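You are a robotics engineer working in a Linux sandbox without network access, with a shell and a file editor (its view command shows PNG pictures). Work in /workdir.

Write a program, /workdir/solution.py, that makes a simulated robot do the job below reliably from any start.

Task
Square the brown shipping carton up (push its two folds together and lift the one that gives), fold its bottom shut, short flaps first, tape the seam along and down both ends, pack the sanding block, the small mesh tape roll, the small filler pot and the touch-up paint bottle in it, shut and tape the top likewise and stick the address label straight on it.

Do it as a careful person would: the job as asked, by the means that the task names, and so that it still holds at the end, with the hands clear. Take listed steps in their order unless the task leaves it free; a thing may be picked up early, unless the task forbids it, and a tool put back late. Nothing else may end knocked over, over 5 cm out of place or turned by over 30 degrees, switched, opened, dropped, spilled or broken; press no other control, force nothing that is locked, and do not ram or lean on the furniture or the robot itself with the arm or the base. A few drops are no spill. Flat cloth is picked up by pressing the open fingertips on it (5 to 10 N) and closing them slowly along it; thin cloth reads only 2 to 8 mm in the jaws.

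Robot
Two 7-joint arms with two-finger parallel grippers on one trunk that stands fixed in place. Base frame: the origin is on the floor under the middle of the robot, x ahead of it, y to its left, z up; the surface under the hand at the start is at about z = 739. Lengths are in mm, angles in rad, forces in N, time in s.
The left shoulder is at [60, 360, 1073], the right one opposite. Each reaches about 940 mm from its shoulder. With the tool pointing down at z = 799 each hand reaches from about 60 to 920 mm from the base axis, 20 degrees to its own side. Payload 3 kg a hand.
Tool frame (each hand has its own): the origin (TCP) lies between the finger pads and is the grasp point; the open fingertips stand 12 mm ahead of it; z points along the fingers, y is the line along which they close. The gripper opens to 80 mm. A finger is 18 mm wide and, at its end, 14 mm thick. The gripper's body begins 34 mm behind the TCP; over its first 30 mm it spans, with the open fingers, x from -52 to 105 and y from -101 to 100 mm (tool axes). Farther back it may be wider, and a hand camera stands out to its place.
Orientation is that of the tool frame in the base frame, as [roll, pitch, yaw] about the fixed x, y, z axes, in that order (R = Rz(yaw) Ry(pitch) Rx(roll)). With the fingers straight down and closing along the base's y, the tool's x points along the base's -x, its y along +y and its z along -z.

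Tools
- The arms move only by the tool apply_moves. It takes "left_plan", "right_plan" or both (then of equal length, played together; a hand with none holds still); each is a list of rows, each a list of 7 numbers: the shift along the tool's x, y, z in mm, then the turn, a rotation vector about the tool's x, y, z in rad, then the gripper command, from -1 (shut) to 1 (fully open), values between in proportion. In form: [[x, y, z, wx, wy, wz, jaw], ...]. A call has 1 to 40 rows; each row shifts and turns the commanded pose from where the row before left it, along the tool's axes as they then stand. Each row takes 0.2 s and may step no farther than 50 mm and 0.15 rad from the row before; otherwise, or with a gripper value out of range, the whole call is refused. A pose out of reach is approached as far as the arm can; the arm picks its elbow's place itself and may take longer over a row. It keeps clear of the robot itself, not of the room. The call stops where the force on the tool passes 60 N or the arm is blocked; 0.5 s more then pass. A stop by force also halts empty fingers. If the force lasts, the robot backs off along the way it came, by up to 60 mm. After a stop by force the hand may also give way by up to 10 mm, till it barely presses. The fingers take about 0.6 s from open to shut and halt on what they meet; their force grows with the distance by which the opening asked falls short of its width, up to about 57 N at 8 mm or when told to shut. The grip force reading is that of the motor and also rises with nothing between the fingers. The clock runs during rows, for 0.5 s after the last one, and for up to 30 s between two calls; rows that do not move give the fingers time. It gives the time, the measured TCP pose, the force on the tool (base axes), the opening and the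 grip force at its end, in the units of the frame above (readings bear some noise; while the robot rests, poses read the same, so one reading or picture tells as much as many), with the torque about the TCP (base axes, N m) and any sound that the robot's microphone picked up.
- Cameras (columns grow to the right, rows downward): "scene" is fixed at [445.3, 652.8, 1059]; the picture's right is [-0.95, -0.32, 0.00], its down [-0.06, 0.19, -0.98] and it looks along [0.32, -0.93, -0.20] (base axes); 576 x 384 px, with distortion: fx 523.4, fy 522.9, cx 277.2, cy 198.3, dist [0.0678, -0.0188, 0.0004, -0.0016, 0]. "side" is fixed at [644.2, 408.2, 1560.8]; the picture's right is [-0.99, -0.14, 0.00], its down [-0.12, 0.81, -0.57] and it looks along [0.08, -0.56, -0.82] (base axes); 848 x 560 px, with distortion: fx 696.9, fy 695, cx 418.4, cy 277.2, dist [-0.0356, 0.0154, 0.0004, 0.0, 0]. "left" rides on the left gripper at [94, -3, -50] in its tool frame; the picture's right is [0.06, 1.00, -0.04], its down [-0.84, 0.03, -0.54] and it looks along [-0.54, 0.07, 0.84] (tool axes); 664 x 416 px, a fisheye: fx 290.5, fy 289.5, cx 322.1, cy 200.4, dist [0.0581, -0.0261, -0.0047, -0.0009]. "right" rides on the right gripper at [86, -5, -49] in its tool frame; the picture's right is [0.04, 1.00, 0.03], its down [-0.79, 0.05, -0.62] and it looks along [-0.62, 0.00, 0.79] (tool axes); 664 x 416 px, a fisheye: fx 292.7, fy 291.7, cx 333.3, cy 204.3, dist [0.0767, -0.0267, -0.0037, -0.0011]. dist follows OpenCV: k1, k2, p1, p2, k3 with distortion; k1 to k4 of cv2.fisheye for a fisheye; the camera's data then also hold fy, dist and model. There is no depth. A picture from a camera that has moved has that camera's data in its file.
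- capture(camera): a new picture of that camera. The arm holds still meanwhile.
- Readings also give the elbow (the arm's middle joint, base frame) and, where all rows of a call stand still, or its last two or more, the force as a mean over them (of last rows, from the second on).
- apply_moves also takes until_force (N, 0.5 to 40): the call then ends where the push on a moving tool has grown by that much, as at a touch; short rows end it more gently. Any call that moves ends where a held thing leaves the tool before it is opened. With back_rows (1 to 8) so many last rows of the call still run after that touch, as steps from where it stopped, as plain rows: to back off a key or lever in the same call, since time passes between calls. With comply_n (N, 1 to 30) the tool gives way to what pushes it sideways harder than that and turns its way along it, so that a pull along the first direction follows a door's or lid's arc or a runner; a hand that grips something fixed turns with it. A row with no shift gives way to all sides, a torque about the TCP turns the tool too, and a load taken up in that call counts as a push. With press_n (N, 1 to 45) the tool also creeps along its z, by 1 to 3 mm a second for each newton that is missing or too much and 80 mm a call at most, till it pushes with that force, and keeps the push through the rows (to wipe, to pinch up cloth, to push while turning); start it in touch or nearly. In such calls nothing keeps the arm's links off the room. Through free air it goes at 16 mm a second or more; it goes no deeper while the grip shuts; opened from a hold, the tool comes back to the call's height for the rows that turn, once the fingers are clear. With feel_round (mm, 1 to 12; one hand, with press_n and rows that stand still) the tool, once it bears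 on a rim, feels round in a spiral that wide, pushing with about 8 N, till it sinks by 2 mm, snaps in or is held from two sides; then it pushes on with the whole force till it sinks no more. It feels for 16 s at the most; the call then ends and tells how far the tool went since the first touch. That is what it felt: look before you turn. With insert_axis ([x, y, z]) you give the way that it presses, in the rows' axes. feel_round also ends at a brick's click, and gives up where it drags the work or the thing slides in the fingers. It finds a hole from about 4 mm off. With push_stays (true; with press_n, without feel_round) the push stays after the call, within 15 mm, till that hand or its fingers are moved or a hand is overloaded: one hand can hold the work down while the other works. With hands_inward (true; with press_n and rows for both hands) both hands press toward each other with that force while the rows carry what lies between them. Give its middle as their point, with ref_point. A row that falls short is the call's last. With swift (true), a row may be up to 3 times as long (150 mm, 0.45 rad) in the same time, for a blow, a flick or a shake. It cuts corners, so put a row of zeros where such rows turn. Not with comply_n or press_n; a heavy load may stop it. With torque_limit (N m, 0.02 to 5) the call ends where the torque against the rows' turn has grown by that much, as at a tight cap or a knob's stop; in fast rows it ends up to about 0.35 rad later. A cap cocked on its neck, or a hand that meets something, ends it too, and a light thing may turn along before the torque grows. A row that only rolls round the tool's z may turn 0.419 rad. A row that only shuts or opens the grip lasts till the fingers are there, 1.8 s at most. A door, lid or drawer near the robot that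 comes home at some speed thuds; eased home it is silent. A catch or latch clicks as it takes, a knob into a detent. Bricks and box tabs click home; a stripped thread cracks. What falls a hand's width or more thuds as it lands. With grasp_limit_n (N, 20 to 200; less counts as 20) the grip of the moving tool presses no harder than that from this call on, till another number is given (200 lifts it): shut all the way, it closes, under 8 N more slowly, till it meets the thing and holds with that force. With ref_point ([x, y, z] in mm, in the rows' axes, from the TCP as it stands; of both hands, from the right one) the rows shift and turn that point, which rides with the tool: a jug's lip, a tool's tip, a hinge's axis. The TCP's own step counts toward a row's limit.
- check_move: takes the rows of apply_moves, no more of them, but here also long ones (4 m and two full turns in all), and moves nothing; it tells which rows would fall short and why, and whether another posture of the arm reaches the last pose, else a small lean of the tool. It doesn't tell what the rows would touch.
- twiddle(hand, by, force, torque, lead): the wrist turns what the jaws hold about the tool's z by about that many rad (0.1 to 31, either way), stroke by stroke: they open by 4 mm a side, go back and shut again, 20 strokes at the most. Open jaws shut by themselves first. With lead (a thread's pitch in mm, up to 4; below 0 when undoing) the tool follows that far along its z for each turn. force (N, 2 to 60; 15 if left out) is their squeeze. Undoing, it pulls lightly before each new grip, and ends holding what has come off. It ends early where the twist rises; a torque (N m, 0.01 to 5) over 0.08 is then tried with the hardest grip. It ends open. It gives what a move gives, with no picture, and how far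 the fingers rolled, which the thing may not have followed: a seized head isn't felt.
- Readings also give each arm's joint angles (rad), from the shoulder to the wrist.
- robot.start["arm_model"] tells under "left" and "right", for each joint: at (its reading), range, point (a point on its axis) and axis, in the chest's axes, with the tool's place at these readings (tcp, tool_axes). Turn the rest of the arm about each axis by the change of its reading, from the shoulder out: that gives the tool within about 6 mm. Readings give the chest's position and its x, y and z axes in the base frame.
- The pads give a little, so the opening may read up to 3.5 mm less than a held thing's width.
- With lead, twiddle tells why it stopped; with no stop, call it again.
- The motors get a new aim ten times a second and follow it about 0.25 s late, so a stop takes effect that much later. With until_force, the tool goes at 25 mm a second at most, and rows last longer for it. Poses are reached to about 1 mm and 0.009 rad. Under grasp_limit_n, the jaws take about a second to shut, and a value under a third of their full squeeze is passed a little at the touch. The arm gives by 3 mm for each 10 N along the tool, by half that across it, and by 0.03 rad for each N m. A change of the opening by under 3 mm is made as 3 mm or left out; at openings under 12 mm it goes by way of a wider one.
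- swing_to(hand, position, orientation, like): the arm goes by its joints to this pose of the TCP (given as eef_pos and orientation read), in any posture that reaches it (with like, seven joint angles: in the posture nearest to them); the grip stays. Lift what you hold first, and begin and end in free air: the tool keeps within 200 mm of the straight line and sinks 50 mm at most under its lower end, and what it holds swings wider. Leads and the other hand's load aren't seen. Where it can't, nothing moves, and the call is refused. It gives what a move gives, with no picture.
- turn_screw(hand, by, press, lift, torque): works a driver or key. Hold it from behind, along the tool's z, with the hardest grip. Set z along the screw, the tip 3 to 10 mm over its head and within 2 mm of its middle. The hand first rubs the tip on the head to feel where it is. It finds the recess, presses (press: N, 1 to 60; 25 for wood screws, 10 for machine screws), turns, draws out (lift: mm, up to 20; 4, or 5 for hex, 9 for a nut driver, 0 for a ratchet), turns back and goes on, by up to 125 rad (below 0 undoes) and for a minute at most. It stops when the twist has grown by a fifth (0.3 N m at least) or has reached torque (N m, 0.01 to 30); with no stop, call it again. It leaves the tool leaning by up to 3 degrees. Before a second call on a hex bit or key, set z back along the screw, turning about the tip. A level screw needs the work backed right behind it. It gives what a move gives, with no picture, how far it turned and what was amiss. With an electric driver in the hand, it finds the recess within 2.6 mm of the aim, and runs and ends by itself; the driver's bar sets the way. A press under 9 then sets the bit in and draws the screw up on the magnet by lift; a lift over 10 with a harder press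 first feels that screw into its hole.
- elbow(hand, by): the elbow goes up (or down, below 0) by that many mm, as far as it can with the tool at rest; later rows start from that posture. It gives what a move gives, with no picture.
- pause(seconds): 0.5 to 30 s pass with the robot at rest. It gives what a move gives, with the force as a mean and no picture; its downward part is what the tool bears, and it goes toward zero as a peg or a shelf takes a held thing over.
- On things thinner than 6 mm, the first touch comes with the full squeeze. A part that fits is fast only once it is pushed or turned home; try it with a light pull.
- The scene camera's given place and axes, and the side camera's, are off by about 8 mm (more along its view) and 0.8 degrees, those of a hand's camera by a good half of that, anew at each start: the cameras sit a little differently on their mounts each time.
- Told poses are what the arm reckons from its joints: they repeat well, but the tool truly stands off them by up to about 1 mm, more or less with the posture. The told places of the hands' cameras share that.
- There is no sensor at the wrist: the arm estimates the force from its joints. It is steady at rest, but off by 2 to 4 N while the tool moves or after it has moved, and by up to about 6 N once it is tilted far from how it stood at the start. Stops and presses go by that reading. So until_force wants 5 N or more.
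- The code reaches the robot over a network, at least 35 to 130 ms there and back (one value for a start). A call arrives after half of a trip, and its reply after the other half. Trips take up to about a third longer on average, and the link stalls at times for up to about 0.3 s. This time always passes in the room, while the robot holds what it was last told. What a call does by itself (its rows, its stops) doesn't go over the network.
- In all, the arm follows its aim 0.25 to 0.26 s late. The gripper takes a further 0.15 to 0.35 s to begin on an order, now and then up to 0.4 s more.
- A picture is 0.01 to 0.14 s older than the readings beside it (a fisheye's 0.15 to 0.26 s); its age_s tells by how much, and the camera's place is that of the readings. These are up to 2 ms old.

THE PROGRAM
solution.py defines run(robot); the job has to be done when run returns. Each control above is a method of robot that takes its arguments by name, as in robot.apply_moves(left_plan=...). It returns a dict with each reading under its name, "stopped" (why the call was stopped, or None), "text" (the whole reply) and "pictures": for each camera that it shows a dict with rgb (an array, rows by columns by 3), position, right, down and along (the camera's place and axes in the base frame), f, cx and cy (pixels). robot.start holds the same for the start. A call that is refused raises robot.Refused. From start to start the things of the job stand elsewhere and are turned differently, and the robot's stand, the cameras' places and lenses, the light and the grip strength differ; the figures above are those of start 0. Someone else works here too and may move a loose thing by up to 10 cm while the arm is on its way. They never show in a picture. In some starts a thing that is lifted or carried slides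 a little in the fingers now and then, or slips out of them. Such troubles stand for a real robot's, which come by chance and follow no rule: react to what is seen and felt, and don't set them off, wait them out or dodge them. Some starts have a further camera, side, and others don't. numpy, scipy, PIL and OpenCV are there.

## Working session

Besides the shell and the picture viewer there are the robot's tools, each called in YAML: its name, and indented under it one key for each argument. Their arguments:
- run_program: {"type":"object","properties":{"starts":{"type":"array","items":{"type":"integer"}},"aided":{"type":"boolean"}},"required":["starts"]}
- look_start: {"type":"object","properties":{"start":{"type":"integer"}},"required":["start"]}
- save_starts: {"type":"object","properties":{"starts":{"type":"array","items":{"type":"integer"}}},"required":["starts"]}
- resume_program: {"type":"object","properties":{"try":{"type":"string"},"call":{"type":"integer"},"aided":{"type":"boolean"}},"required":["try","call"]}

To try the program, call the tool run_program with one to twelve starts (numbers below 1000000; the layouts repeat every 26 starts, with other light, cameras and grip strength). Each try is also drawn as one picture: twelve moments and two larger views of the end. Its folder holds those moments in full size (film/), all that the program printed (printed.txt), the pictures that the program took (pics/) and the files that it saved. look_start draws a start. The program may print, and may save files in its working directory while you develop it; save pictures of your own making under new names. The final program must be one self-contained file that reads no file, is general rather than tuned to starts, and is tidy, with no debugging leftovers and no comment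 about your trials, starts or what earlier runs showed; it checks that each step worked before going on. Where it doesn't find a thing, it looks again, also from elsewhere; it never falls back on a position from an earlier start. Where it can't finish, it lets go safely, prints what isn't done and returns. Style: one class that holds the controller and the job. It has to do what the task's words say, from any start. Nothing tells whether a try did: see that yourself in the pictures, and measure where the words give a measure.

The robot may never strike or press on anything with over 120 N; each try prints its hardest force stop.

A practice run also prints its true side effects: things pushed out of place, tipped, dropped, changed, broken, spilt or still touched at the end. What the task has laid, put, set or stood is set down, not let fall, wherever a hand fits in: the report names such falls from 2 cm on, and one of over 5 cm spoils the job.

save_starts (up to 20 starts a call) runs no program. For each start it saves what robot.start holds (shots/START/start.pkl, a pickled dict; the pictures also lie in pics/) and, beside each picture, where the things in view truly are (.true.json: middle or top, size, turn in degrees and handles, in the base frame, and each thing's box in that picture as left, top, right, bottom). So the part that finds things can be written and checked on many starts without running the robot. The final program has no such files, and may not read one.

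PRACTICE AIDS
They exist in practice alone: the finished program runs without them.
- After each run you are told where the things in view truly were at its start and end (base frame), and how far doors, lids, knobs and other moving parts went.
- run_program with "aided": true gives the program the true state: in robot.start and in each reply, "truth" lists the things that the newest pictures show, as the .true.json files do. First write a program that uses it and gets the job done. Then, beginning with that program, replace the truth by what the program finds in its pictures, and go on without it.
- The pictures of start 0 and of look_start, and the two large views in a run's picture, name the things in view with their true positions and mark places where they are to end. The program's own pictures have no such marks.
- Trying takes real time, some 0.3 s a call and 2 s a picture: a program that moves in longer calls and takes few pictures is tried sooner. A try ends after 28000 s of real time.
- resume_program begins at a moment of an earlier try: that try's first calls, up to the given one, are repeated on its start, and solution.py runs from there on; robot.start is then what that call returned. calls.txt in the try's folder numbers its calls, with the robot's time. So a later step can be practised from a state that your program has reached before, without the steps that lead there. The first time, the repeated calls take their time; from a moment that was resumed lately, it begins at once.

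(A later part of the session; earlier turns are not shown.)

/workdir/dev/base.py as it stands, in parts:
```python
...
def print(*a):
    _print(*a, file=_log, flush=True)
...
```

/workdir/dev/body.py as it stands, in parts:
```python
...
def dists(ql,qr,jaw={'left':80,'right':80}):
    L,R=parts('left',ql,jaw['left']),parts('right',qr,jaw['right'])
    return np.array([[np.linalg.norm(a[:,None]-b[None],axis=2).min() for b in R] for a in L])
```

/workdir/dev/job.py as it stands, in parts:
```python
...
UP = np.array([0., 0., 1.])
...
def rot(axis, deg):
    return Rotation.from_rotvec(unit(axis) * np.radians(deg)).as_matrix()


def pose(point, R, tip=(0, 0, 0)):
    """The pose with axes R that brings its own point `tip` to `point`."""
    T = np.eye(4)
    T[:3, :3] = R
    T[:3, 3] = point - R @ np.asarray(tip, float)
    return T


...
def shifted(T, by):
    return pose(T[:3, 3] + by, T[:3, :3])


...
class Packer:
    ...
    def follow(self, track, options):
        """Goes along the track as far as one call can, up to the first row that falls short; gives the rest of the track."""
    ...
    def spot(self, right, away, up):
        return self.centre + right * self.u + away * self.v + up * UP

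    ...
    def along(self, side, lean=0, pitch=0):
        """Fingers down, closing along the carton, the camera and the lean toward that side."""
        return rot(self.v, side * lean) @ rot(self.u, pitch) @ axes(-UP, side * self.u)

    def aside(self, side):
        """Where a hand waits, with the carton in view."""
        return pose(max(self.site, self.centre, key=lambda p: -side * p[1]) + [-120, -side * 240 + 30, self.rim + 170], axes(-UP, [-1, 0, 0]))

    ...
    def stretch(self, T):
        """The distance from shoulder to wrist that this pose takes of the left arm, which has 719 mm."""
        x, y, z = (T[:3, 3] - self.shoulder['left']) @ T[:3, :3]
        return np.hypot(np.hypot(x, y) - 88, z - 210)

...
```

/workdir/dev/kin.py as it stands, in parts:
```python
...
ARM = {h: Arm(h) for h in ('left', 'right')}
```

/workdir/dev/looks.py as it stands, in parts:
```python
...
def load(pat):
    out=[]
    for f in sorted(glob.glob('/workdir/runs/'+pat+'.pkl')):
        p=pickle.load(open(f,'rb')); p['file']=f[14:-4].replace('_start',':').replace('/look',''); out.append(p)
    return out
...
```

```bash
cd /workdir && cat > /tmp/a.py <<'E'
import sys, glob, pickle; sys.path.insert(0,'dev')
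import numpy as np
from job import *
np.set_printoptions(precision=0, suppress=True, linewidth=200)
for f in sorted(glob.glob('runs/07[012]_*/**/after_seal2.pkl', recursive=True)):
    d = pickle.load(open(f,'rb')); p = Packer.__new__(Packer); p.__dict__.update(d)
    out=[]
    for (u,v,turn,lean,pitch) in ((19,46,-28,25,0),(19,46,-28,35,0),(19,46,0,25,0),(19,46,0,35,0),(19,46,0,40,0),(19,46,15,35,0),(19,46,-28,25,10),(19,46,0,35,10)):
        T = pose(p.spot(u, v, p.rim-4), rot(UP, turn) @ p.along(-1, lean,pitch), (9, 0, 12))
        out.append(p.stretch(T))
    print(f.split('/')[1], p.centre, p.yaw.round(), np.array(out), p.shoulder['left'])
E
python3 /tmp/a.py; ls dev; cat dev/dry.py | head -80
```

```text
070_start27 [ 599. -171.  734.] -10.0 [715. 717. 677. 665. 660. 644. 679. 639.] [  60.  360. 1073.]
071_start12 [ 652. -104.  743.] -12.0 [721. 728. 682. 672. 669. 649. 684. 642.] [  60.  360. 1073.]
071_start31 [ 644. -127.  733.] -11.0 [726. 731. 687. 677. 673. 655. 689. 648.] [  60.  360. 1073.]
071_start33 [ 654. -109.  739.] -4.0 [715. 717. 677. 664. 659. 644. 678. 638.] [  60.  360. 1073.]
072_start52 [ 617. -150.  739.] -10.0 [716. 719. 678. 666. 661. 645. 679. 639.] [  60.  360. 1073.]
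072_start54 [ 648. -125.  731.] -11.0 [729. 735. 690. 680. 677. 658. 693. 652.] [  60.  360. 1073.]
072_start55 [ 645. -121.  746.] -10.0 [723. 727. 684. 673. 669. 650. 686. 644.] [  60.  360. 1073.]
072_start56 [ 640. -127.  736.] -10.0 [722. 727. 684. 673. 669. 651. 685. 644.] [  60.  360. 1073.]
072_start58 [ 654. -118.  737.] -11.0 [730. 735. 691. 681. 677. 658. 693. 652.] [  60.  360. 1073.]
072_start60 [ 647. -118.  736.] -11.0 [723. 729. 684. 674. 670. 652. 687. 645.] [  60.  360. 1073.]
072_start61 [ 671. -127.  731.] -5.0 [741. 743. 703. 691. 686. 670. 705. 664.] [  60.  360. 1073.]
base.py
body.py
c1.py
c10.py
c2.py
c3.py
c4.py
c5.py
c6.py
c7.py
c8.py
c9.py
cam.py
data.py
dry.py
e1.py
e2.py
e3.py
e4.py
e5.py
e6.py
e7.py
e8.py
e9.py
ed.py
extra.py
eye_old.py
h6.py
job.py
job_aided.py
k1.py
kin.py
looks.py
wrap.py
wrap_aided.py
z1.py
z2.py
z3.py
z4.py
"""dry.py FIRST LAST starts...: kinematic dry run; prints reach misses, arm clearance, joint margins"""
import sys; sys.path.insert(0,'/workdir/dev')
import numpy as np, pickle, importlib
import kin, body, cam
import job
from job import *
RAD=np.array([60,60,48,55,50,48,34,20,10])
GUN={1:(560,-600,60),2:(704,-545,-19),3:(700,-400,0),4:(800,-500,25),5:(700,-470,20),6:(700,-500,0),7:(790,-480,70),11:(650,-580,-35),12:(780,-340,-10)}
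EDGE = {0: (515, -8), 1: (490, -9), 2: (535, -3), 3: (550, -5), 4: (540, 0), 5: (540, -5), 6: (520, -5), 7: (580, 5), 8: (505, -5), 9: (510, -8), 10: (540, -3), 11: (548, -5), 12: (545, 0)}
class Dry(Packer):
    def __init__(self,s):
        S=pickle.load(open(f'/workdir/shots/{s}/start.pkl','rb'))
        self.T=cam.truth(s); self.s=s
        self.q={h:np.array(S[h+'_joint angles']) for h in HANDS}
        self.aim={h:kin.ARM[h].fk(self.q[h])[0] for h in HANDS}; self.home=dict(self.aim); self.model=S['arm_model']
        self.jaw={h:80 for h in HANDS}; self.now={'text':'rip snap'}; self.out={}; self.quiet=True
    def at(self,h): return self.aim[h]
    shoulder = {'left': np.array([60, 360, 1073.]), 'right': np.array([60, -360, 1073.])}
    unsure={'left':0,'right':0}
    def force(self,h): return np.zeros(3)
    def gap(self,h): return 55
    def note(self,k,val,worse):
        f=sys._getframe(2)
        while f.f_code.co_name in ('both','<lambda>','go','call','swing','move','rest'): f=f.f_back
        key=('%s:%d'%(f.f_code.co_name,f.f_lineno),k)
        self.out[key]=worse(self.out.get(key,val),val)
    def call(self,name,**a):
        if self.quiet: return {'stopped':None}
        if name=='swing_to':
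            h=a['hand']; T=pose(np.array(a['position']),Rotation.from_euler('xyz',a['orientation']).as_matrix())
            self.q[h],e,_=kin.ARM[h].follow([T],np.array(a['like']))[0]
            if e>4: self.note(h[0]+'swing',e,max)
        if name=='apply_moves':
            plans={h:a[h+'_plan'] for h in HANDS if h+'_plan' in a}
            if not hasattr(self,'cur'): self.cur=dict(self.aim)
            for i in range(len(list(plans.values())[0])):
                for h,p in plans.items():
                    r=p[i]; self.cur[h]=self.cur[h]@pose(np.array(r[:3]),Rotation.from_rotvec(r[3:6]).as_matrix())
                    q,e=kin.ARM[h].ik(self.cur[h],self.q[h],8)
                    if e>3: q,e=kin.ARM[h].ik(self.cur[h],q,20)
                    self.q[h]=q
                    if e>4: self.note(h[0]+'MISS',e,max)
                    if q[3]<.75: self.note(h[0]+'q4',100*q[3],min)
                    if q[5]<(-.45 if self.step=='label' else -.1): self.note(h[0]+'q6',100*q[5],min)
                D=body.dists(self.q['left'],self.q['right'],self.jaw)-RAD[:,None]-RAD[None]
                box=self.box()
                if box:
                    c,half,top,skew=box
                    for h in HANDS:
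                        for k,P in list(enumerate(body.parts(h,self.q[h])))[2:5]:
                            p=(P-c)@np.array([self.u,self.v,UP]).T; p[:,0]+=skew*np.minimum(p[:,2],top)
                            e=np.linalg.norm(np.maximum(abs(p)-[*half,top],0),axis=1).min()-RAD[k]
                            if e<(-8 if self.step=='pack' else 12): self.note(h[0]+body.NAMES[k]+'-BOX',e,min)
                if D.min()<15: k=D.argmin(); self.note(body.NAMES[k//9]+'-'+body.NAMES[k%9],D.min(),min)
        return {'stopped':None}
    def go(self,*a,**k):
        self.cur=dict(self.aim); self.at=lambda h:self.want.get(h,self.aim[h])
        P=dict(zip(HANDS,a)); P.update({h:k[h] for h in HANDS if h in k})
        self.want={h:(p[-1] if isinstance(p,list) else p) for h,p in P.items() if p is not None}
        self.last=self.aim['right'][:3,3]; r=Packer.go(self,*a,**k); self.now.update({h+'_joint angles':self.q[h] for h in HANDS}); return r
    def box(self):
        if self.step=='square':
            R,L=(self.cur[h]@np.r_[t,1] for h,t in (('right',(-9,0,12)),('left',(8,40,12))))
            top=L[2]-self.table+4
            if top<80: return
            a=(R[:3]-self.centre)@self.u if top<232 else 14
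            return self.spot(a-85,0,0),(89,136),top,((R-L)[:3]@self.u-170)/top
        if self.step in ('brace','steer'): return self.spot(0,0,0),(89,136),248,0
        if self.step in ('pack','short_top','long_top'): return self.centre,(89,124),190,0
        if self.step in ('short_bottom','long_bottom'): return self.centre,(89,124),271,0
    def find_label(self):
        L = self.T['address label']
        return np.array(L['centre']) + .5 * UP, np.array([cos(L['yaw'] + 90), sin(L['yaw'] + 90), 0])
    def slide(self,a,b,h):
        Packer.slide(self,a,b,h); h<50 and self.place(self.spot(a,b,0),self.yaw); self.out[('slide','%d,%d'%(a,b))]=h
    def survey(self):
        C=self.T['C']; self.table=C['foot_top_z'][0]+.5
        self.place(C['centre'],C['yaw']+90); self.place(self.spot(85,0,0),self.yaw)
        x, a = EDGE[self.s]; self.look_round()
        self.edge, self.inward = np.array([x, -150, 0]), np.array([cos(a), sin(a), 0])
```

```bash
cd /workdir && cat dev/body.py; for s in 52 55 56 58; do echo "#### $s"; grep lay_label runs/072_start$s/log.txt | grep -v ODD | cut -c1-150 | sed -n 3,7p; done
```

```text
import numpy as np
from kin import *
def seg(a,b,n=8): return a+(b-a)*np.linspace(0,1,n)[:,None]
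NAMES=['upper','elbow','fore','wrist','l6','l7','palm','cam','fing']
def parts(h,q,gap=80):
    T,P,A=ARM[h].fk(np.array(q)); R=T[:3,:3]; t=T[:3,3]; f=lambda *x:t+R@np.array(x,float)
    return [seg(P[0],P[2]),seg(P[3]-50*A[3],P[3]+50*A[3],4),seg(P[4]+384*A[4]*np.sign(A[4]@(P[3]-P[4])),P[4],14),seg(P[4]-20*A[5],P[4]+80*A[5],4),seg(P[4],f(0,0,-207),4),seg(f(0,0,-235),f(0,0,-115),6),
      seg(f(0,-72,-62),f(0,72,-62),8),seg(f(90,0,-55),f(40,0,-110),5),np.r_[seg(f(0,gap/2+7,3),f(0,gap/2+15,-30),3),seg(f(0,-gap/2-7,3),f(0,-gap/2-15,-30),3)]]
def dists(ql,qr,jaw={'left':80,'right':80}):
    L,R=parts('left',ql,jaw['left']),parts('right',qr,jaw['right'])
    return np.array([[np.linalg.norm(a[:,None]-b[None],axis=2).min() for b in R] for a in L])
#### 52
558 lay_label:1025 L 1,0,-1 R -1,4,2 | c=-1,0,52 y0 th89 label 42,7,124 t12 y0   
560 lay_label:1026 L 2,-1,12 R 0,4,1 | c=0,0,52 y0 th89   
562 lay_label:1027 L 1,-2,12 R -1,2,1 | c=0,0,52 y0 th89 label 42,4,121 t23 y0   
564 lay_label:1028 L 1,-1,12 R -1,2,-1 | c=0,0,52 y0 th89 label 43,0,105 t3 y0   
566 lay_label:1029 L 1,0,0 R -2,3,-1 | c=-1,-1,52 y0 th89 label 42,-1,104 t0 y0   
#### 55
586 lay_label:1025 L 0,1,1 R 1,1,0 | c=1,2,52 y0 th89 label 41,10,121 t8 y0   
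588 lay_label:1026 L 1,-1,12 R 0,4,0 | c=1,2,52 y0 th89   
590 lay_label:1027 L 0,-1,12 R 1,2,1 | c=1,2,52 y0 th89 label 42,8,119 t11 y0   
592 lay_label:1028 L 0,-1,12 R 1,2,-2 | c=1,2,52 y0 th89 label 43,5,106 t5 y0   
594 lay_label:1029 L 1,1,0 R -1,0,-2 | c=1,2,52 y0 th89 label 42,3,104 t0 y0   
#### 56
525 lay_label:1025 L 1,-2,1 R 4,-1,-1 | c=0,0,52 y0 th89 label 44,8,124 t11 y0   
527 lay_label:1026 L 1,-4,11 R 1,1,-1 | c=0,1,52 y0 th89   
529 lay_label:1027 L 1,-4,11 R 1,-1,0 | c=0,1,52 y0 th89 label 43,5,121 t18 y0   
531 lay_label:1028 L 0,-4,11 R 3,0,-1 | c=0,1,52 y0 th89 label 44,2,106 t2 y0   
533 lay_label:1029 L -1,0,0 R 2,0,-1 | c=0,1,52 y0 th89   
#### 58
526 lay_label:1025 L -1,0,2 R 2,3,-2 | c=0,0,53 y0 th88 label 44,8,124 t12 y0   
544 lay_label:1026 L 0,-1,1 R 1,0,0 | c=0,0,53 y0 th88  MISS left -9,-6,16 0.01 q [ 0.4  1.4  0.5  0.4 -0.   1.4 -1.7]
546 lay_label:1027 L 0,-1,1 R 0,-1,0 | c=0,0,53 y0 th88 label 43,5,122 t14 y0   
548 lay_label:1028 L 0,-1,1 R 1,1,-2 | c=0,-1,53 y0 th88 label 43,0,105 t0 y0   
552 lay_label:1029 L 0,0,3 R 0,0,-3 | c=0,-1,53 y0 th88   
```

```bash
cd /workdir && cat > /tmp/a.py <<'E'
import sys, glob, pickle; sys.path.insert(0,'dev')
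import numpy as np
from job import *
import kin, body
RAD=np.array([60,60,48,55,50,48,34,20,10])
np.set_printoptions(precision=1, suppress=True, linewidth=200)
def cloud(T,jaw):
    parts = [(x, s * (jaw / 2 + y), z) for x in (-10, 0, 10) for s in (-1, 1) for y, z in ((0, 12), (14, 12), (21, -6), (26, -20))]
    parts += [(s * x, y, z) for s in (-1, 1) for y in range(-100, 101, 5) for x, z in ((0,-34),(21, -34),(27,-45), (32, -55),(32,-65),(32,-75),(32,-85), (32, -100))]
    parts += [(x, y, z) for x in (-52,-37, 75, 108) for y in (-16,0, 16) for z in (-43,-55,-70, -85)]
    return np.array(parts) @ T[:3, :3].T + T[:3, 3]
for f in sorted(glob.glob('runs/072_start6[1]/**/after_seal2.pkl', recursive=True)+glob.glob('runs/070_start27/**/after_seal2.pkl', recursive=True)):
    d = pickle.load(open(f,'rb')); p = Packer.__new__(Packer); p.__dict__.update(d)
    R = pose(p.spot(44, -37 + 8, p.rim + 24), p.along(1, 0, 40), (0, 0, 12))
    qr = kin.ARM['right'].follow([p.aside(1), pose(p.spot(44,0,250), p.along(1)), R], np.array([.014, -0.269, 0.042, 2.508, 0.014, 0.902, 0.045]))[-1]
    print(f, qr[0], qr[1])
    for (u,v,turn,lean,pitch) in ((19,46,-28,25,0),(19,46,0,35,0),(19,46,-28,25,10),(19,46,-28,25,14),(19,46,-28,32,12),(19,46,-15,32,6),(19,46,-15,35,8),(19,46,-20,35,10),(19,46,-35,32,16)):
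        T = pose(p.spot(u, v, p.rim), rot(UP, turn) @ p.along(-1, lean,pitch), (9, 0, 12))
        ql = kin.ARM['left'].follow([p.aside(-1), shifted(T, 60*UP-110*p.u), T], np.array([0.262, -0.204, 0.101, 2.337, 0.024, 1.007, 0.347]))[-1]
        D=body.dists(ql[0],qr[0],{'left':0,'right':14})-RAD[:,None]-RAD[None]; k=D.argmin()
        a,b=cloud(T,0),cloud(R,14)
        print((u,v,turn,lean,pitch), 'stretch %.0f'%p.stretch(T), 'e%.1f'%ql[1], ql[0], body.NAMES[k//9]+'-'+body.NAMES[k%9], D.min().round(), 'cloud', np.linalg.norm(a[:,None]-b[None],axis=2).min().round(), 'low', (a[24:,2].min()-p.table-p.rim).round())
E
OMP_NUM_THREADS=1 python3 /tmp/a.py
```

```text
runs/070_start27/after_seal2.pkl [ 0.5  0.2 -0.2  2.4 -2.   0.3  0.8] 1.4636755389304448e-08
(19, 46, -28, 25, 0) stretch 715 e0.0 [ 0.5  1.3  0.3  0.7  0.1  1.2 -1.6] palm-palm 27.0 cloud 12.0 low 8.0
(19, 46, 0, 35, 0) stretch 664 e0.0 [ 0.4  1.   0.4  1.2  0.4  0.7 -1.4] palm-palm 6.0 cloud 3.0 low -12.0
(19, 46, -28, 25, 10) stretch 678 e0.0 [ 0.5  1.1  0.4  1.1  0.2  0.8 -1.7] l7-palm 20.0 cloud 7.0 low 5.0
(19, 46, -28, 25, 14) stretch 665 e0.0 [ 0.4  1.   0.4  1.2  0.2  0.7 -1.7] l7-palm 18.0 cloud 8.0 low 3.0
(19, 46, -28, 32, 12) stretch 673 e0.0 [ 0.4  1.   0.4  1.2  0.3  0.8 -1.8] l7-palm 33.0 cloud 18.0 low -10.0
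(19, 46, -15, 32, 6) stretch 672 e0.0 [ 0.4  1.   0.4  1.2  0.3  0.8 -1.6] palm-palm 19.0 cloud 2.0 low -7.0
(19, 46, -15, 35, 8) stretch 664 e0.0 [ 0.4  1.   0.4  1.2  0.4  0.7 -1.6] palm-palm 22.0 cloud 3.0 low -14.0
(19, 46, -20, 35, 10) stretch 666 e0.0 [ 0.4  1.   0.4  1.2  0.4  0.7 -1.7] palm-palm 28.0 cloud 8.0 low -15.0
(19, 46, -35, 32, 16) stretch 671 e0.0 [ 0.4  1.   0.4  1.2  0.3  0.8 -1.9] l7-palm 36.0 cloud 21.0 low -11.0
runs/072_start61/after_seal2.pkl [ 0.9  0.5 -0.7  2.1 -1.9 -0.   0.9] 1.4865534890981097e-05
(19, 46, -28, 25, 0) stretch 741 e203.7 [ 0.5  1.5  0.4  0.5  0.   1.4 -1.6] l7-fing 2.0 cloud 12.0 low 8.0
(19, 46, 0, 35, 0) stretch 691 e0.0 [ 0.4  1.1  0.4  1.   0.3  0.8 -1.4] palm-palm 6.0 cloud 3.0 low -12.0
(19, 46, -28, 25, 10) stretch 704 e0.0 [ 0.4  1.2  0.4  0.9  0.1  0.9 -1.6] l7-palm 20.0 cloud 7.0 low 5.0
(19, 46, -28, 25, 14) stretch 691 e0.0 [ 0.4  1.1  0.4  1.   0.1  0.8 -1.7] l7-palm 18.0 cloud 8.0 low 3.0
(19, 46, -28, 32, 12) stretch 699 e0.0 [ 0.4  1.2  0.4  0.9  0.2  0.9 -1.7] l7-palm 33.0 cloud 18.0 low -10.0
(19, 46, -15, 32, 6) stretch 698 e0.0 [ 0.4  1.2  0.4  0.9  0.2  0.9 -1.5] palm-palm 19.0 cloud 2.0 low -7.0
(19, 46, -15, 35, 8) stretch 690 e0.0 [ 0.3  1.1  0.4  1.   0.3  0.8 -1.6] palm-palm 22.0 cloud 3.0 low -14.0
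(19, 46, -20, 35, 10) stretch 692 e0.0 [ 0.3  1.2  0.4  1.   0.3  0.8 -1.7] palm-palm 28.0 cloud 8.0 low -15.0
(19, 46, -35, 32, 16) stretch 698 e0.0 [ 0.3  1.2  0.4  0.9  0.2  0.9 -1.9] l7-palm 36.0 cloud 21.0 low -11.0
```

```bash
cd /workdir && grep -n "LET GO\|^==" runs/072_start61/log.txt | cut -c1-100;  grep -n "roll_on\|tape:" runs/072_start61/log.txt | cut -c1-190 | head -40
```

```text
1:== take_folds t=0
40:== square t=64
55:== brace t=81
62:== steer t=100
68:== stand t=110
75:== fold t=126
94:== seal t=174
136:== turn_over t=275
152:== pack t=310
229:== fold2 t=469
243:== seal2 t=504
277:LET GO the tape doesn't stick
318:LET GO the tape doesn't stick
359:LET GO the tape doesn't stick
408:== label t=890
421:LET GO the label is not where it was
114:199 tape:858 L 2,-1,9 R 0,-6,-5 | c=2,-1,137 y0 th88 gun -34,17,-1 roller 0,151,141   
115:201 roll_on:848 L 1,-3,10 R 0,2,-6 | c=2,-2,137 y0 th88 gun -34,17,0 roller 2,133,182    [heard: rip, rip]
116:203 roll_on:848 L 2,-1,9 R -1,-2,3 | c=2,-2,137 y0 th88 gun -34,18,-1 roller -1,81,201    [heard: rip, rip]
117:205 tape:862 L 1,-1,-2 R -1,-4,4 | c=2,-2,137 y0 th88 gun -34,17,0 roller -1,81,199   
118:207 tape:863 L 1,-1,-2 R -1,-3,2 | c=2,-2,137 y0 th88 gun -34,17,0 roller 0,-66,199    [heard: rip, rip, rip]
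119:209 tape:864 L 0,-1,-1 R -2,-4,2 | c=2,-2,137 y0 th88 gun -34,17,0 roller -1,-66,199   
120:211 tape:865 L -2,-3,13 R 0,-5,2 | c=3,-1,137 y0 th88 gun -34,17,0 roller 0,-66,199   
121:213 tape:867 L 1,6,12 R -2,-15,-3 | c=2,3,137 y0 th88 gun -34,17,0 roller -1,-132,172    [heard: rip, rip]
122:215 roll_on:848 L 1,6,12 R -1,-11,-3 | c=1,3,137 y0 th88 gun -33,17,0 roller 0,-131,142    [heard: rip]
123:217 tape:871 L 0,5,12 R 0,-8,-6 | c=1,3,137 y1 th88 gun -34,17,0 roller 1,-131,143    [heard: snap]
124:219 tape:872 L 0,3,13 R 1,-4,-4 | c=1,3,137 y1 th88 gun -34,17,-1 roller -1,-160,145   
125:221 tape:873 L 1,0,-2 R 0,-5,-5 | c=1,2,137 y1 th88 gun -34,17,-1 roller 249,0,286   
126:223 tape:874 L 0,1,-1 R -1,-5,-5 | c=1,2,137 y1 th88 gun -34,16,-1 roller 249,0,286   
131:233 inspect_tape:880 L 1,0,-1 R 1,-1,1 | c=1,2,137 y1 th88   
133:238 inspect_tape:882 L 1,-1,-1 R 0,1,0 | c=-2,-2,137 y0 th88   
263:486 tape:858 L 1,-2,12 R -1,-3,-6 | c=1,0,52 y0 th88 gun -32,18,1 roller -1,156,59   
264:488 roll_on:848 L 1,-2,12 R -2,1,-4 | c=1,0,52 y0 th88 gun -31,17,1 roller 0,136,100    [heard: rip, rip]
265:490 roll_on:848 L 1,-1,11 R -1,-4,-3 | c=1,0,52 y0 th88 gun -32,18,1 roller 0,84,115    [heard: rip, rip]
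266:492 tape:862 L 1,0,-1 R -1,-4,0 | c=1,0,52 y0 th88 gun -31,17,1 roller -1,85,116   
267:494 tape:863 L 1,0,0 R 0,-5,3 | c=1,0,52 y0 th88 gun -31,17,2 roller -1,-62,115    [heard: rip, rip, rip]
268:496 tape:864 L 0,0,0 R 1,-5,3 | c=1,0,52 y0 th88 gun -31,17,2 roller -1,-62,115   
269:498 tape:865 L -3,-4,14 R 1,-3,4 | w=-86,-3,52 y0 th88 gun -31,17,2 roller -1,-62,115   
270:500 tape:867 L 1,8,10 R 1,-18,12 | w=-88,0,52 y0 th88 gun -30,18,1 roller -5,-128,102 pot -38,1,29 t0 bottle 29,30,38 t7 roll 33,-54,32 t0 block -40,2,69 t0    [heard: rip, rip]
271:502 roll_on:848 L 0,8,10 R 4,-23,14 | w=-89,3,52 y1 th88 gun -28,23,3 roller -1,-127,76 pot -39,4,29 t0 bottle 27,35,38 t7 roll 32,-49,32 t0 block -42,6,69 t0  MISS right -3,-3,1 0.08 q 
273:504 roll_on:846 L -1,4,12 R 0,-4,-6 | w=-89,3,52 y1 th88 gun -31,16,2 roller -3,-145,90    [heard: rip]
274:506 roll_on:848 L 0,4,12 R -1,-11,-2 | w=-89,3,52 y1 th88 gun -31,16,3 roller -3,-124,58   
275:508 roll_on:846 L -1,4,11 R 0,-5,-6 | w=-89,3,52 y1 th88 gun -31,15,3 roller -2,-146,92   
276:510 roll_on:848 L -1,7,11 R 0,-16,-1 | w=-89,4,52 y2 th88 gun -31,15,3 roller -3,-122,57 bottle 27,36,38 t7   
304:566 tape:858 L -1,-4,11 R 0,-4,-4 | c=1,0,52 y0 th88 gun -31,18,1 roller 1,157,59   
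305:568 roll_on:848 L -2,-4,11 R -2,2,-3 | c=1,0,52 y0 th88 gun -32,17,2 roller 1,135,101    [heard: rip, rip]
306:570 roll_on:848 L -1,-3,11 R -1,-5,0 | c=1,0,52 y0 th88 gun -31,18,2 roller 0,85,114    [heard: rip, rip]
307:572 tape:862 L 0,0,-2 R 1,-4,-1 | c=1,0,52 y0 th88 gun -32,17,2 roller 0,84,117   
308:574 tape:863 L 0,-2,-2 R -1,-3,3 | c=1,0,52 y0 th88 gun -31,18,2 roller -2,-61,115    [heard: rip, rip, rip]
309:576 tape:864 L 0,-1,-1 R 0,-4,4 | c=1,0,52 y0 th88 gun -32,18,2 roller -2,-61,115   
310:578 tape:865 L -2,-6,15 R 0,-3,4 | w=-86,-3,52 y0 th88 gun -31,18,2 roller -2,-62,115   
311:580 tape:867 L 1,6,11 R 0,-24,9 | w=-87,1,52 y0 th88 gun -31,19,2 roller -4,-128,102 pot -36,0,29 t0 bottle 30,29,38 t7 roll 33,-54,32 t0 block -39,3,69 t0    [heard: rip]
312:582 roll_on:848 L 0,9,11 R 4,-25,12 | w=-88,4,52 y1 th88 gun -28,22,3 roller -1,-127,78 pot -37,4,29 t0 bottle 28,34,38 t7 roll 32,-50,32 t0 block -41,5,69 t0  MISS right -4,-3,1 0.09 q 
314:584 roll_on:846 L -1,5,12 R -1,-4,-5 | w=-88,3,52 y1 th88 gun -31,15,3 roller -2,-145,90   
315:586 roll_on:848 L -1,5,12 R 0,-18,-2 | w=-88,3,52 y1 th88 gun -31,16,3 roller -3,-125,57   
316:588 roll_on:846 L -2,4,13 R -1,-3,-5 | w=-88,3,52 y1 th88 gun -31,16,3 roller -2,-145,92   
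```

```bash
cd /workdir && sed -n '243,262p;380,425p' runs/072_start61/log.txt | cut -c1-190; for s in 52 54 55 56 58 60; do echo "## $s"; sed -n '/^== seal2/,/^== label/p' runs/072_start$s/log.txt | grep -A3 "tape:867" | sed 's/pot.*t[0-9]*//' | cut -c1-150; done
```

```text
== seal2 t=504
446 fetch_gun:811 L 2,0,-1 R 0,0,1 | c=-1,-1,52 y0 th88   
  see find tape gun [-0.5  0.5  0.9] q0.84 s0.15
450 fetch_gun:813 L 1,0,-1 R 2,0,1 | c=-1,-1,52 y0 th88   
  see confirm tape gun [-0.9  1.4  0.9] q0.62 
454 fetch_gun:815 L 1,0,-2 R 1,-1,-1 | c=-1,-1,52 y0 th88   
456 fetch_gun:816 L 1,0,-2 R -1,-2,2 | c=-1,-1,52 y0 th88   
458 fetch_gun:817 L 1,0,-2 R 0,-3,4 | c=-1,-1,52 y0 th88  gripr 22/42  
  see confirm tape gun's handle [ 0.1 -4.8  0.2 -3.7] q0.89 
464 fetch_gun:820 L 1,-1,-1 R -1,-5,-4 | c=-1,-1,52 y0 th88 gun -31,17,1 roller 220,122,281  gripr 22/43  
466 shut:833 L 2,0,-1 R 0,-4,-5 | w=-87,-3,52 y0 th88 gun -32,18,1 roller 219,122,282   
  see carton shut ('left',) w=-88,-3,52 y0 th88 gun  q0.74
470 shut:835 L 1,0,-2 R -1,-3,-4 | c=-1,0,52 y0 th88 gun -31,18,1 roller 219,122,282   
472 shut:837 L 1,0,-1 R -1,-3,-6 | c=-1,0,52 y0 th88 t:89,89,51,48 gun -32,18,1 roller 219,122,282   
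474 shut:837 L 0,0,1 R -1,-3,-6 | c=-1,0,52 y0 th88 t:89,89,56,54 gun -32,18,1 roller 219,122,282   
476 shut:837 L 2,-2,2 R 0,-2,-5 | c=-1,0,52 y0 th88 t:89,89,63,62 gun -32,18,1 roller 219,122,282   
478 shut:837 L 1,-2,5 R 0,-2,-4 | c=-1,0,52 y0 th88 t:89,89,71,70 gun -32,18,1 roller 219,122,282   
480 shut:837 L 0,-1,11 R 0,-3,-4 | c=-1,0,52 y0 th88 t:90,90,90,90 gun -32,18,1 roller 219,121,282   
  see confirm tape gun's handle [ 0.8 -4.3  0.6 -3.5] q0.89 
  see carton shut ('right',) c=1,0,52 y0 th88 gun -32 q0.92
710 shut:837 L 1,-1,-1 R -2,-4,-4 | c=-2,-1,52 y0 th88 gun -33,17,0 roller 225,98,280   
712 shut:837 L 0,-1,0 R -2,-4,-4 | c=-2,-1,52 y0 th88 gun -33,17,0 roller 225,98,280   
714 shut:837 L 1,-2,-1 R -2,-4,-4 | c=-2,-1,52 y0 th88 gun -33,17,0 roller 225,98,280   
716 shut:837 L -3,-6,12 R -2,-3,-4 | c=-2,-1,52 y0 th88 gun -34,17,0 roller 225,98,280   
  see confirm tape gun's handle [ 0.7 -4.6  0.7 -4.6] q0.88 
  see carton shut ('right',) c=1,0,52 y0 th88 gun -34 q0.92
722 tape:858 L 1,-3,12 R -1,-3,-5 | c=1,0,52 y0 th88 gun -34,17,0 roller -1,149,56   
724 roll_on:848 L -1,-5,12 R -1,1,-6 | c=1,0,52 y0 th88 gun -34,18,0 roller -1,131,98    [heard: rip, rip]
726 roll_on:848 L 0,-3,11 R 0,-3,5 | c=1,0,52 y0 th88 gun -34,18,0 roller -2,81,117    [heard: rip, rip]
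728 tape:862 L 0,-1,-2 R -1,-4,6 | c=1,0,52 y0 th88 gun -34,17,0 roller -2,80,116   
730 tape:863 L 1,-1,-1 R -2,-4,2 | c=1,0,52 y0 th88 gun -34,18,0 roller -1,-68,115    [heard: rip, rip, rip, rip]
732 tape:864 L 0,0,-1 R -2,-4,3 | c=1,0,52 y0 th88 gun -34,17,0 roller -1,-68,115   
734 tape:865 L -2,-5,15 R -2,-4,1 | w=-86,-4,52 y0 th88 gun -35,18,0 roller 0,-69,115   
736 tape:867 L 1,1,13 R -1,-14,-3 | w=-86,-2,52 y0 th88 gun -34,17,0 roller -2,-134,88 bottle 32,27,38 t6 roll 35,-57,32 t0 block -38,-1,69 t0    [heard: rip, rip]
738 roll_on:848 L 2,2,13 R -2,-12,-3 | w=-86,-2,52 y0 th88 gun -34,17,0 roller -1,-134,57    [heard: rip]
740 tape:871 L 1,2,14 R -1,-8,-5 | w=-86,-2,52 y0 th88 gun -35,17,0 roller -1,-133,59    [heard: snap]
742 tape:872 L 1,3,12 R -2,-3,-3 | w=-86,-2,52 y0 th88 gun -35,17,0 roller 0,-162,60   
744 tape:873 L 0,0,-1 R -1,-6,-5 | c=1,2,52 y0 th88 gun -34,17,0 roller 248,-1,201   
746 tape:874 L 0,0,0 R 0,-4,-5 | c=1,2,52 y0 th88 gun -34,17,0 roller 249,-1,202   
748 return_gun:823 L 1,0,-1 R 0,0,-4 | c=1,2,52 y0 th88 gun -34,17,1 roller 315,188,34   
750 return_gun:825 L 0,0,-1 R 1,-1,-2 | c=1,2,52 y0 th88   
752 return_gun:826 L 0,0,-1 R -1,-2,-1 | c=1,2,52 y0 th88   
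754 return_gun:827 L 0,-1,-1 R 0,0,-1 | w=-86,-2,52 y0 th88   
756 inspect_tape:880 L 0,0,-1 R -1,0,-1 | c=1,2,52 y0 th88   
  see carton inspect_tape ('left', 'right') c=-2,0,52 y0 th88 q0.75
761 inspect_tape:882 L -1,0,-2 R 1,0,1 | c=-2,0,52 y0 th88   
  leg -124 0.62 0.58 0.59
  leg 124 1.12 1.11 1.06
== label t=890
763 ready:569 L 1,-1,-1 R 1,-1,-2 | c=-2,0,52 y0 th88   
764 swing L 0,-1,-1 R 0,-2,-1 | c=-2,0,52 y0 th88   
765 swing L 0,0,-1 R -1,0,-1 | c=-2,0,52 y0 th88   
  see carton label ('left', 'right') c=-1,0,52 y0 th88 q0.93
770 take_label:993 L 1,-1,-1 R 0,-2,0 | c=-1,0,52 y0 th88   
774 take_label:993 L 2,0,-2 R -1,1,-1 | c=-1,0,52 y0 th88   
  see find label [-0.8 -0.7 -0.3] q1.65 s0.43
778 take_label:996 L 0,-1,-2 R 1,0,0 | c=-1,0,52 y0 th88   
  ODD find label [ 41.5 -13.3 -89.9] q0.69 s0.25
  ODD short label:981 take_label:1007 right : row 25 (row 25: the arm is stretched; short by 12.0 mm and 0.0 rad; no clear posture reaches the last
784 take_label:1007 L 0,0,-1 R 1,-4,0 | c=-1,0,52 y0 th88   
  ODD confirm label [ 44.6 -16.5 -88.6] q0.40 
LET GO the label is not where it was
nfirm', name, lambda: Packer.confirm(self, name, *a))
  File "solution.py", line 495, in confirm
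    check(clarity > least, f'the {name} is not where it was')
  File "solution.py", line 40, in check
## 52
498 tape:867 L 2,7,13 R -3,-8,-3 | w=-90,2,52 y0 th89 gun -31,18,-1 roller -2,-132,89     [heard: rip, rip]
500 roll_on:848 L 2,7,12 R -4,-6,-3 | w=-90,2,52 y0 th89 gun -31,18,-1 roller -1,-131,59    [heard: rip]
502 tape:871 L 1,2,13 R -3,-6,-4 | w=-89,1,52 y0 th89 gun -31,17,0 roller 0,-133,59     [heard: snap]
504 tape:872 L 0,-1,15 R -3,4,-4 | w=-88,0,52 y0 th89 gun -32,17,-1 roller 0,-160,61 bottle 26,26,37 t6 roll 33,-54,32 t0 block -37,-4,73 t11   
## 54
466 tape:867 L 0,5,13 R -1,-9,-1 | w=-88,0,52 y1 th88 gun -31,17,0 roller 1,-130,88     [heard: rip, rip]
468 roll_on:848 L 0,5,14 R -1,-8,-1 | w=-88,0,52 y1 th88 gun -31,18,0 roller 1,-130,57    [heard: rip]
470 tape:871 L 1,3,14 R 0,-7,-2 | w=-88,0,52 y1 th88 gun -32,17,0 roller 1,-131,58    [heard: snap]
472 tape:872 L -1,-1,15 R -1,1,-2 | w=-88,-1,52 y1 th88 gun -31,16,0 roller 0,-157,61   
## 55
468 tape:867 L 0,6,17 R 1,-9,-4 | w=-86,2,52 y0 th89 gun -32,17,1 roller -1,-131,89     [heard: rip, rip]
470 roll_on:848 L 0,7,17 R 0,-6,-5 | w=-86,3,52 y0 th89 gun -33,17,0 roller -2,-131,58    [heard: rip]
472 tape:871 L 0,6,17 R 0,-4,-8 | w=-86,2,52 y0 th89 gun -32,17,1 roller 0,-131,58    [heard: snap]
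474 tape:872 L 0,4,18 R 0,3,-6 | w=-86,2,52 y0 th89 gun -32,17,1 roller -1,-158,60   
## 56
466 tape:867 L 4,8,15 R 1,-10,-2 | w=-86,2,52 y0 th89 gun -30,18,0 roller -4,-132,87     [heard: rip, rip]
468 roll_on:848 L 3,7,16 R 2,-10,-4 | w=-86,2,52 y0 th89 gun -31,18,0 roller -4,-132,56    [heard: rip]
470 tape:871 L 3,6,16 R 1,-5,-4 | w=-86,2,52 y0 th89 gun -31,17,0 roller -3,-133,57    [heard: snap]
472 tape:872 L 3,4,16 R 2,2,-5 | w=-86,1,52 y0 th89 gun -30,17,0 roller -2,-158,60   
## 58
466 tape:867 L -1,4,15 R 1,-11,-2 | w=-88,0,53 y0 th88 gun -32,17,0 roller -3,-132,88     [heard: rip, rip]
468 roll_on:848 L 0,4,14 R 2,-11,-2 | w=-88,0,53 y0 th88 gun -33,17,-1 roller -2,-132,58    [heard: rip]
470 tape:871 L -1,4,15 R 2,-6,-6 | w=-88,0,53 y0 th88 gun -32,17,-1 roller -1,-132,59    [heard: snap]
472 tape:872 L 0,4,15 R 2,1,-4 | w=-88,0,53 y0 th88 gun -32,16,0 roller -1,-157,61   
## 60
526 tape:867 L 0,8,15 R 1,-10,-2 | w=-87,2,52 y0 th88 gun -36,17,0 roller -1,-132,87     [heard: rip, rip]
528 roll_on:848 L 0,8,15 R 0,-8,-2 | w=-87,2,52 y0 th88 gun -37,17,1 roller -1,-132,56    [heard: rip]
530 tape:871 L 2,8,14 R 0,-3,-4 | w=-87,2,52 y0 th88 gun -36,18,1 roller 0,-132,58    [heard: snap]
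532 tape:872 L 1,7,15 R -1,1,-3 | w=-87,1,52 y0 th88 gun -36,17,0 roller 0,-159,59   
```

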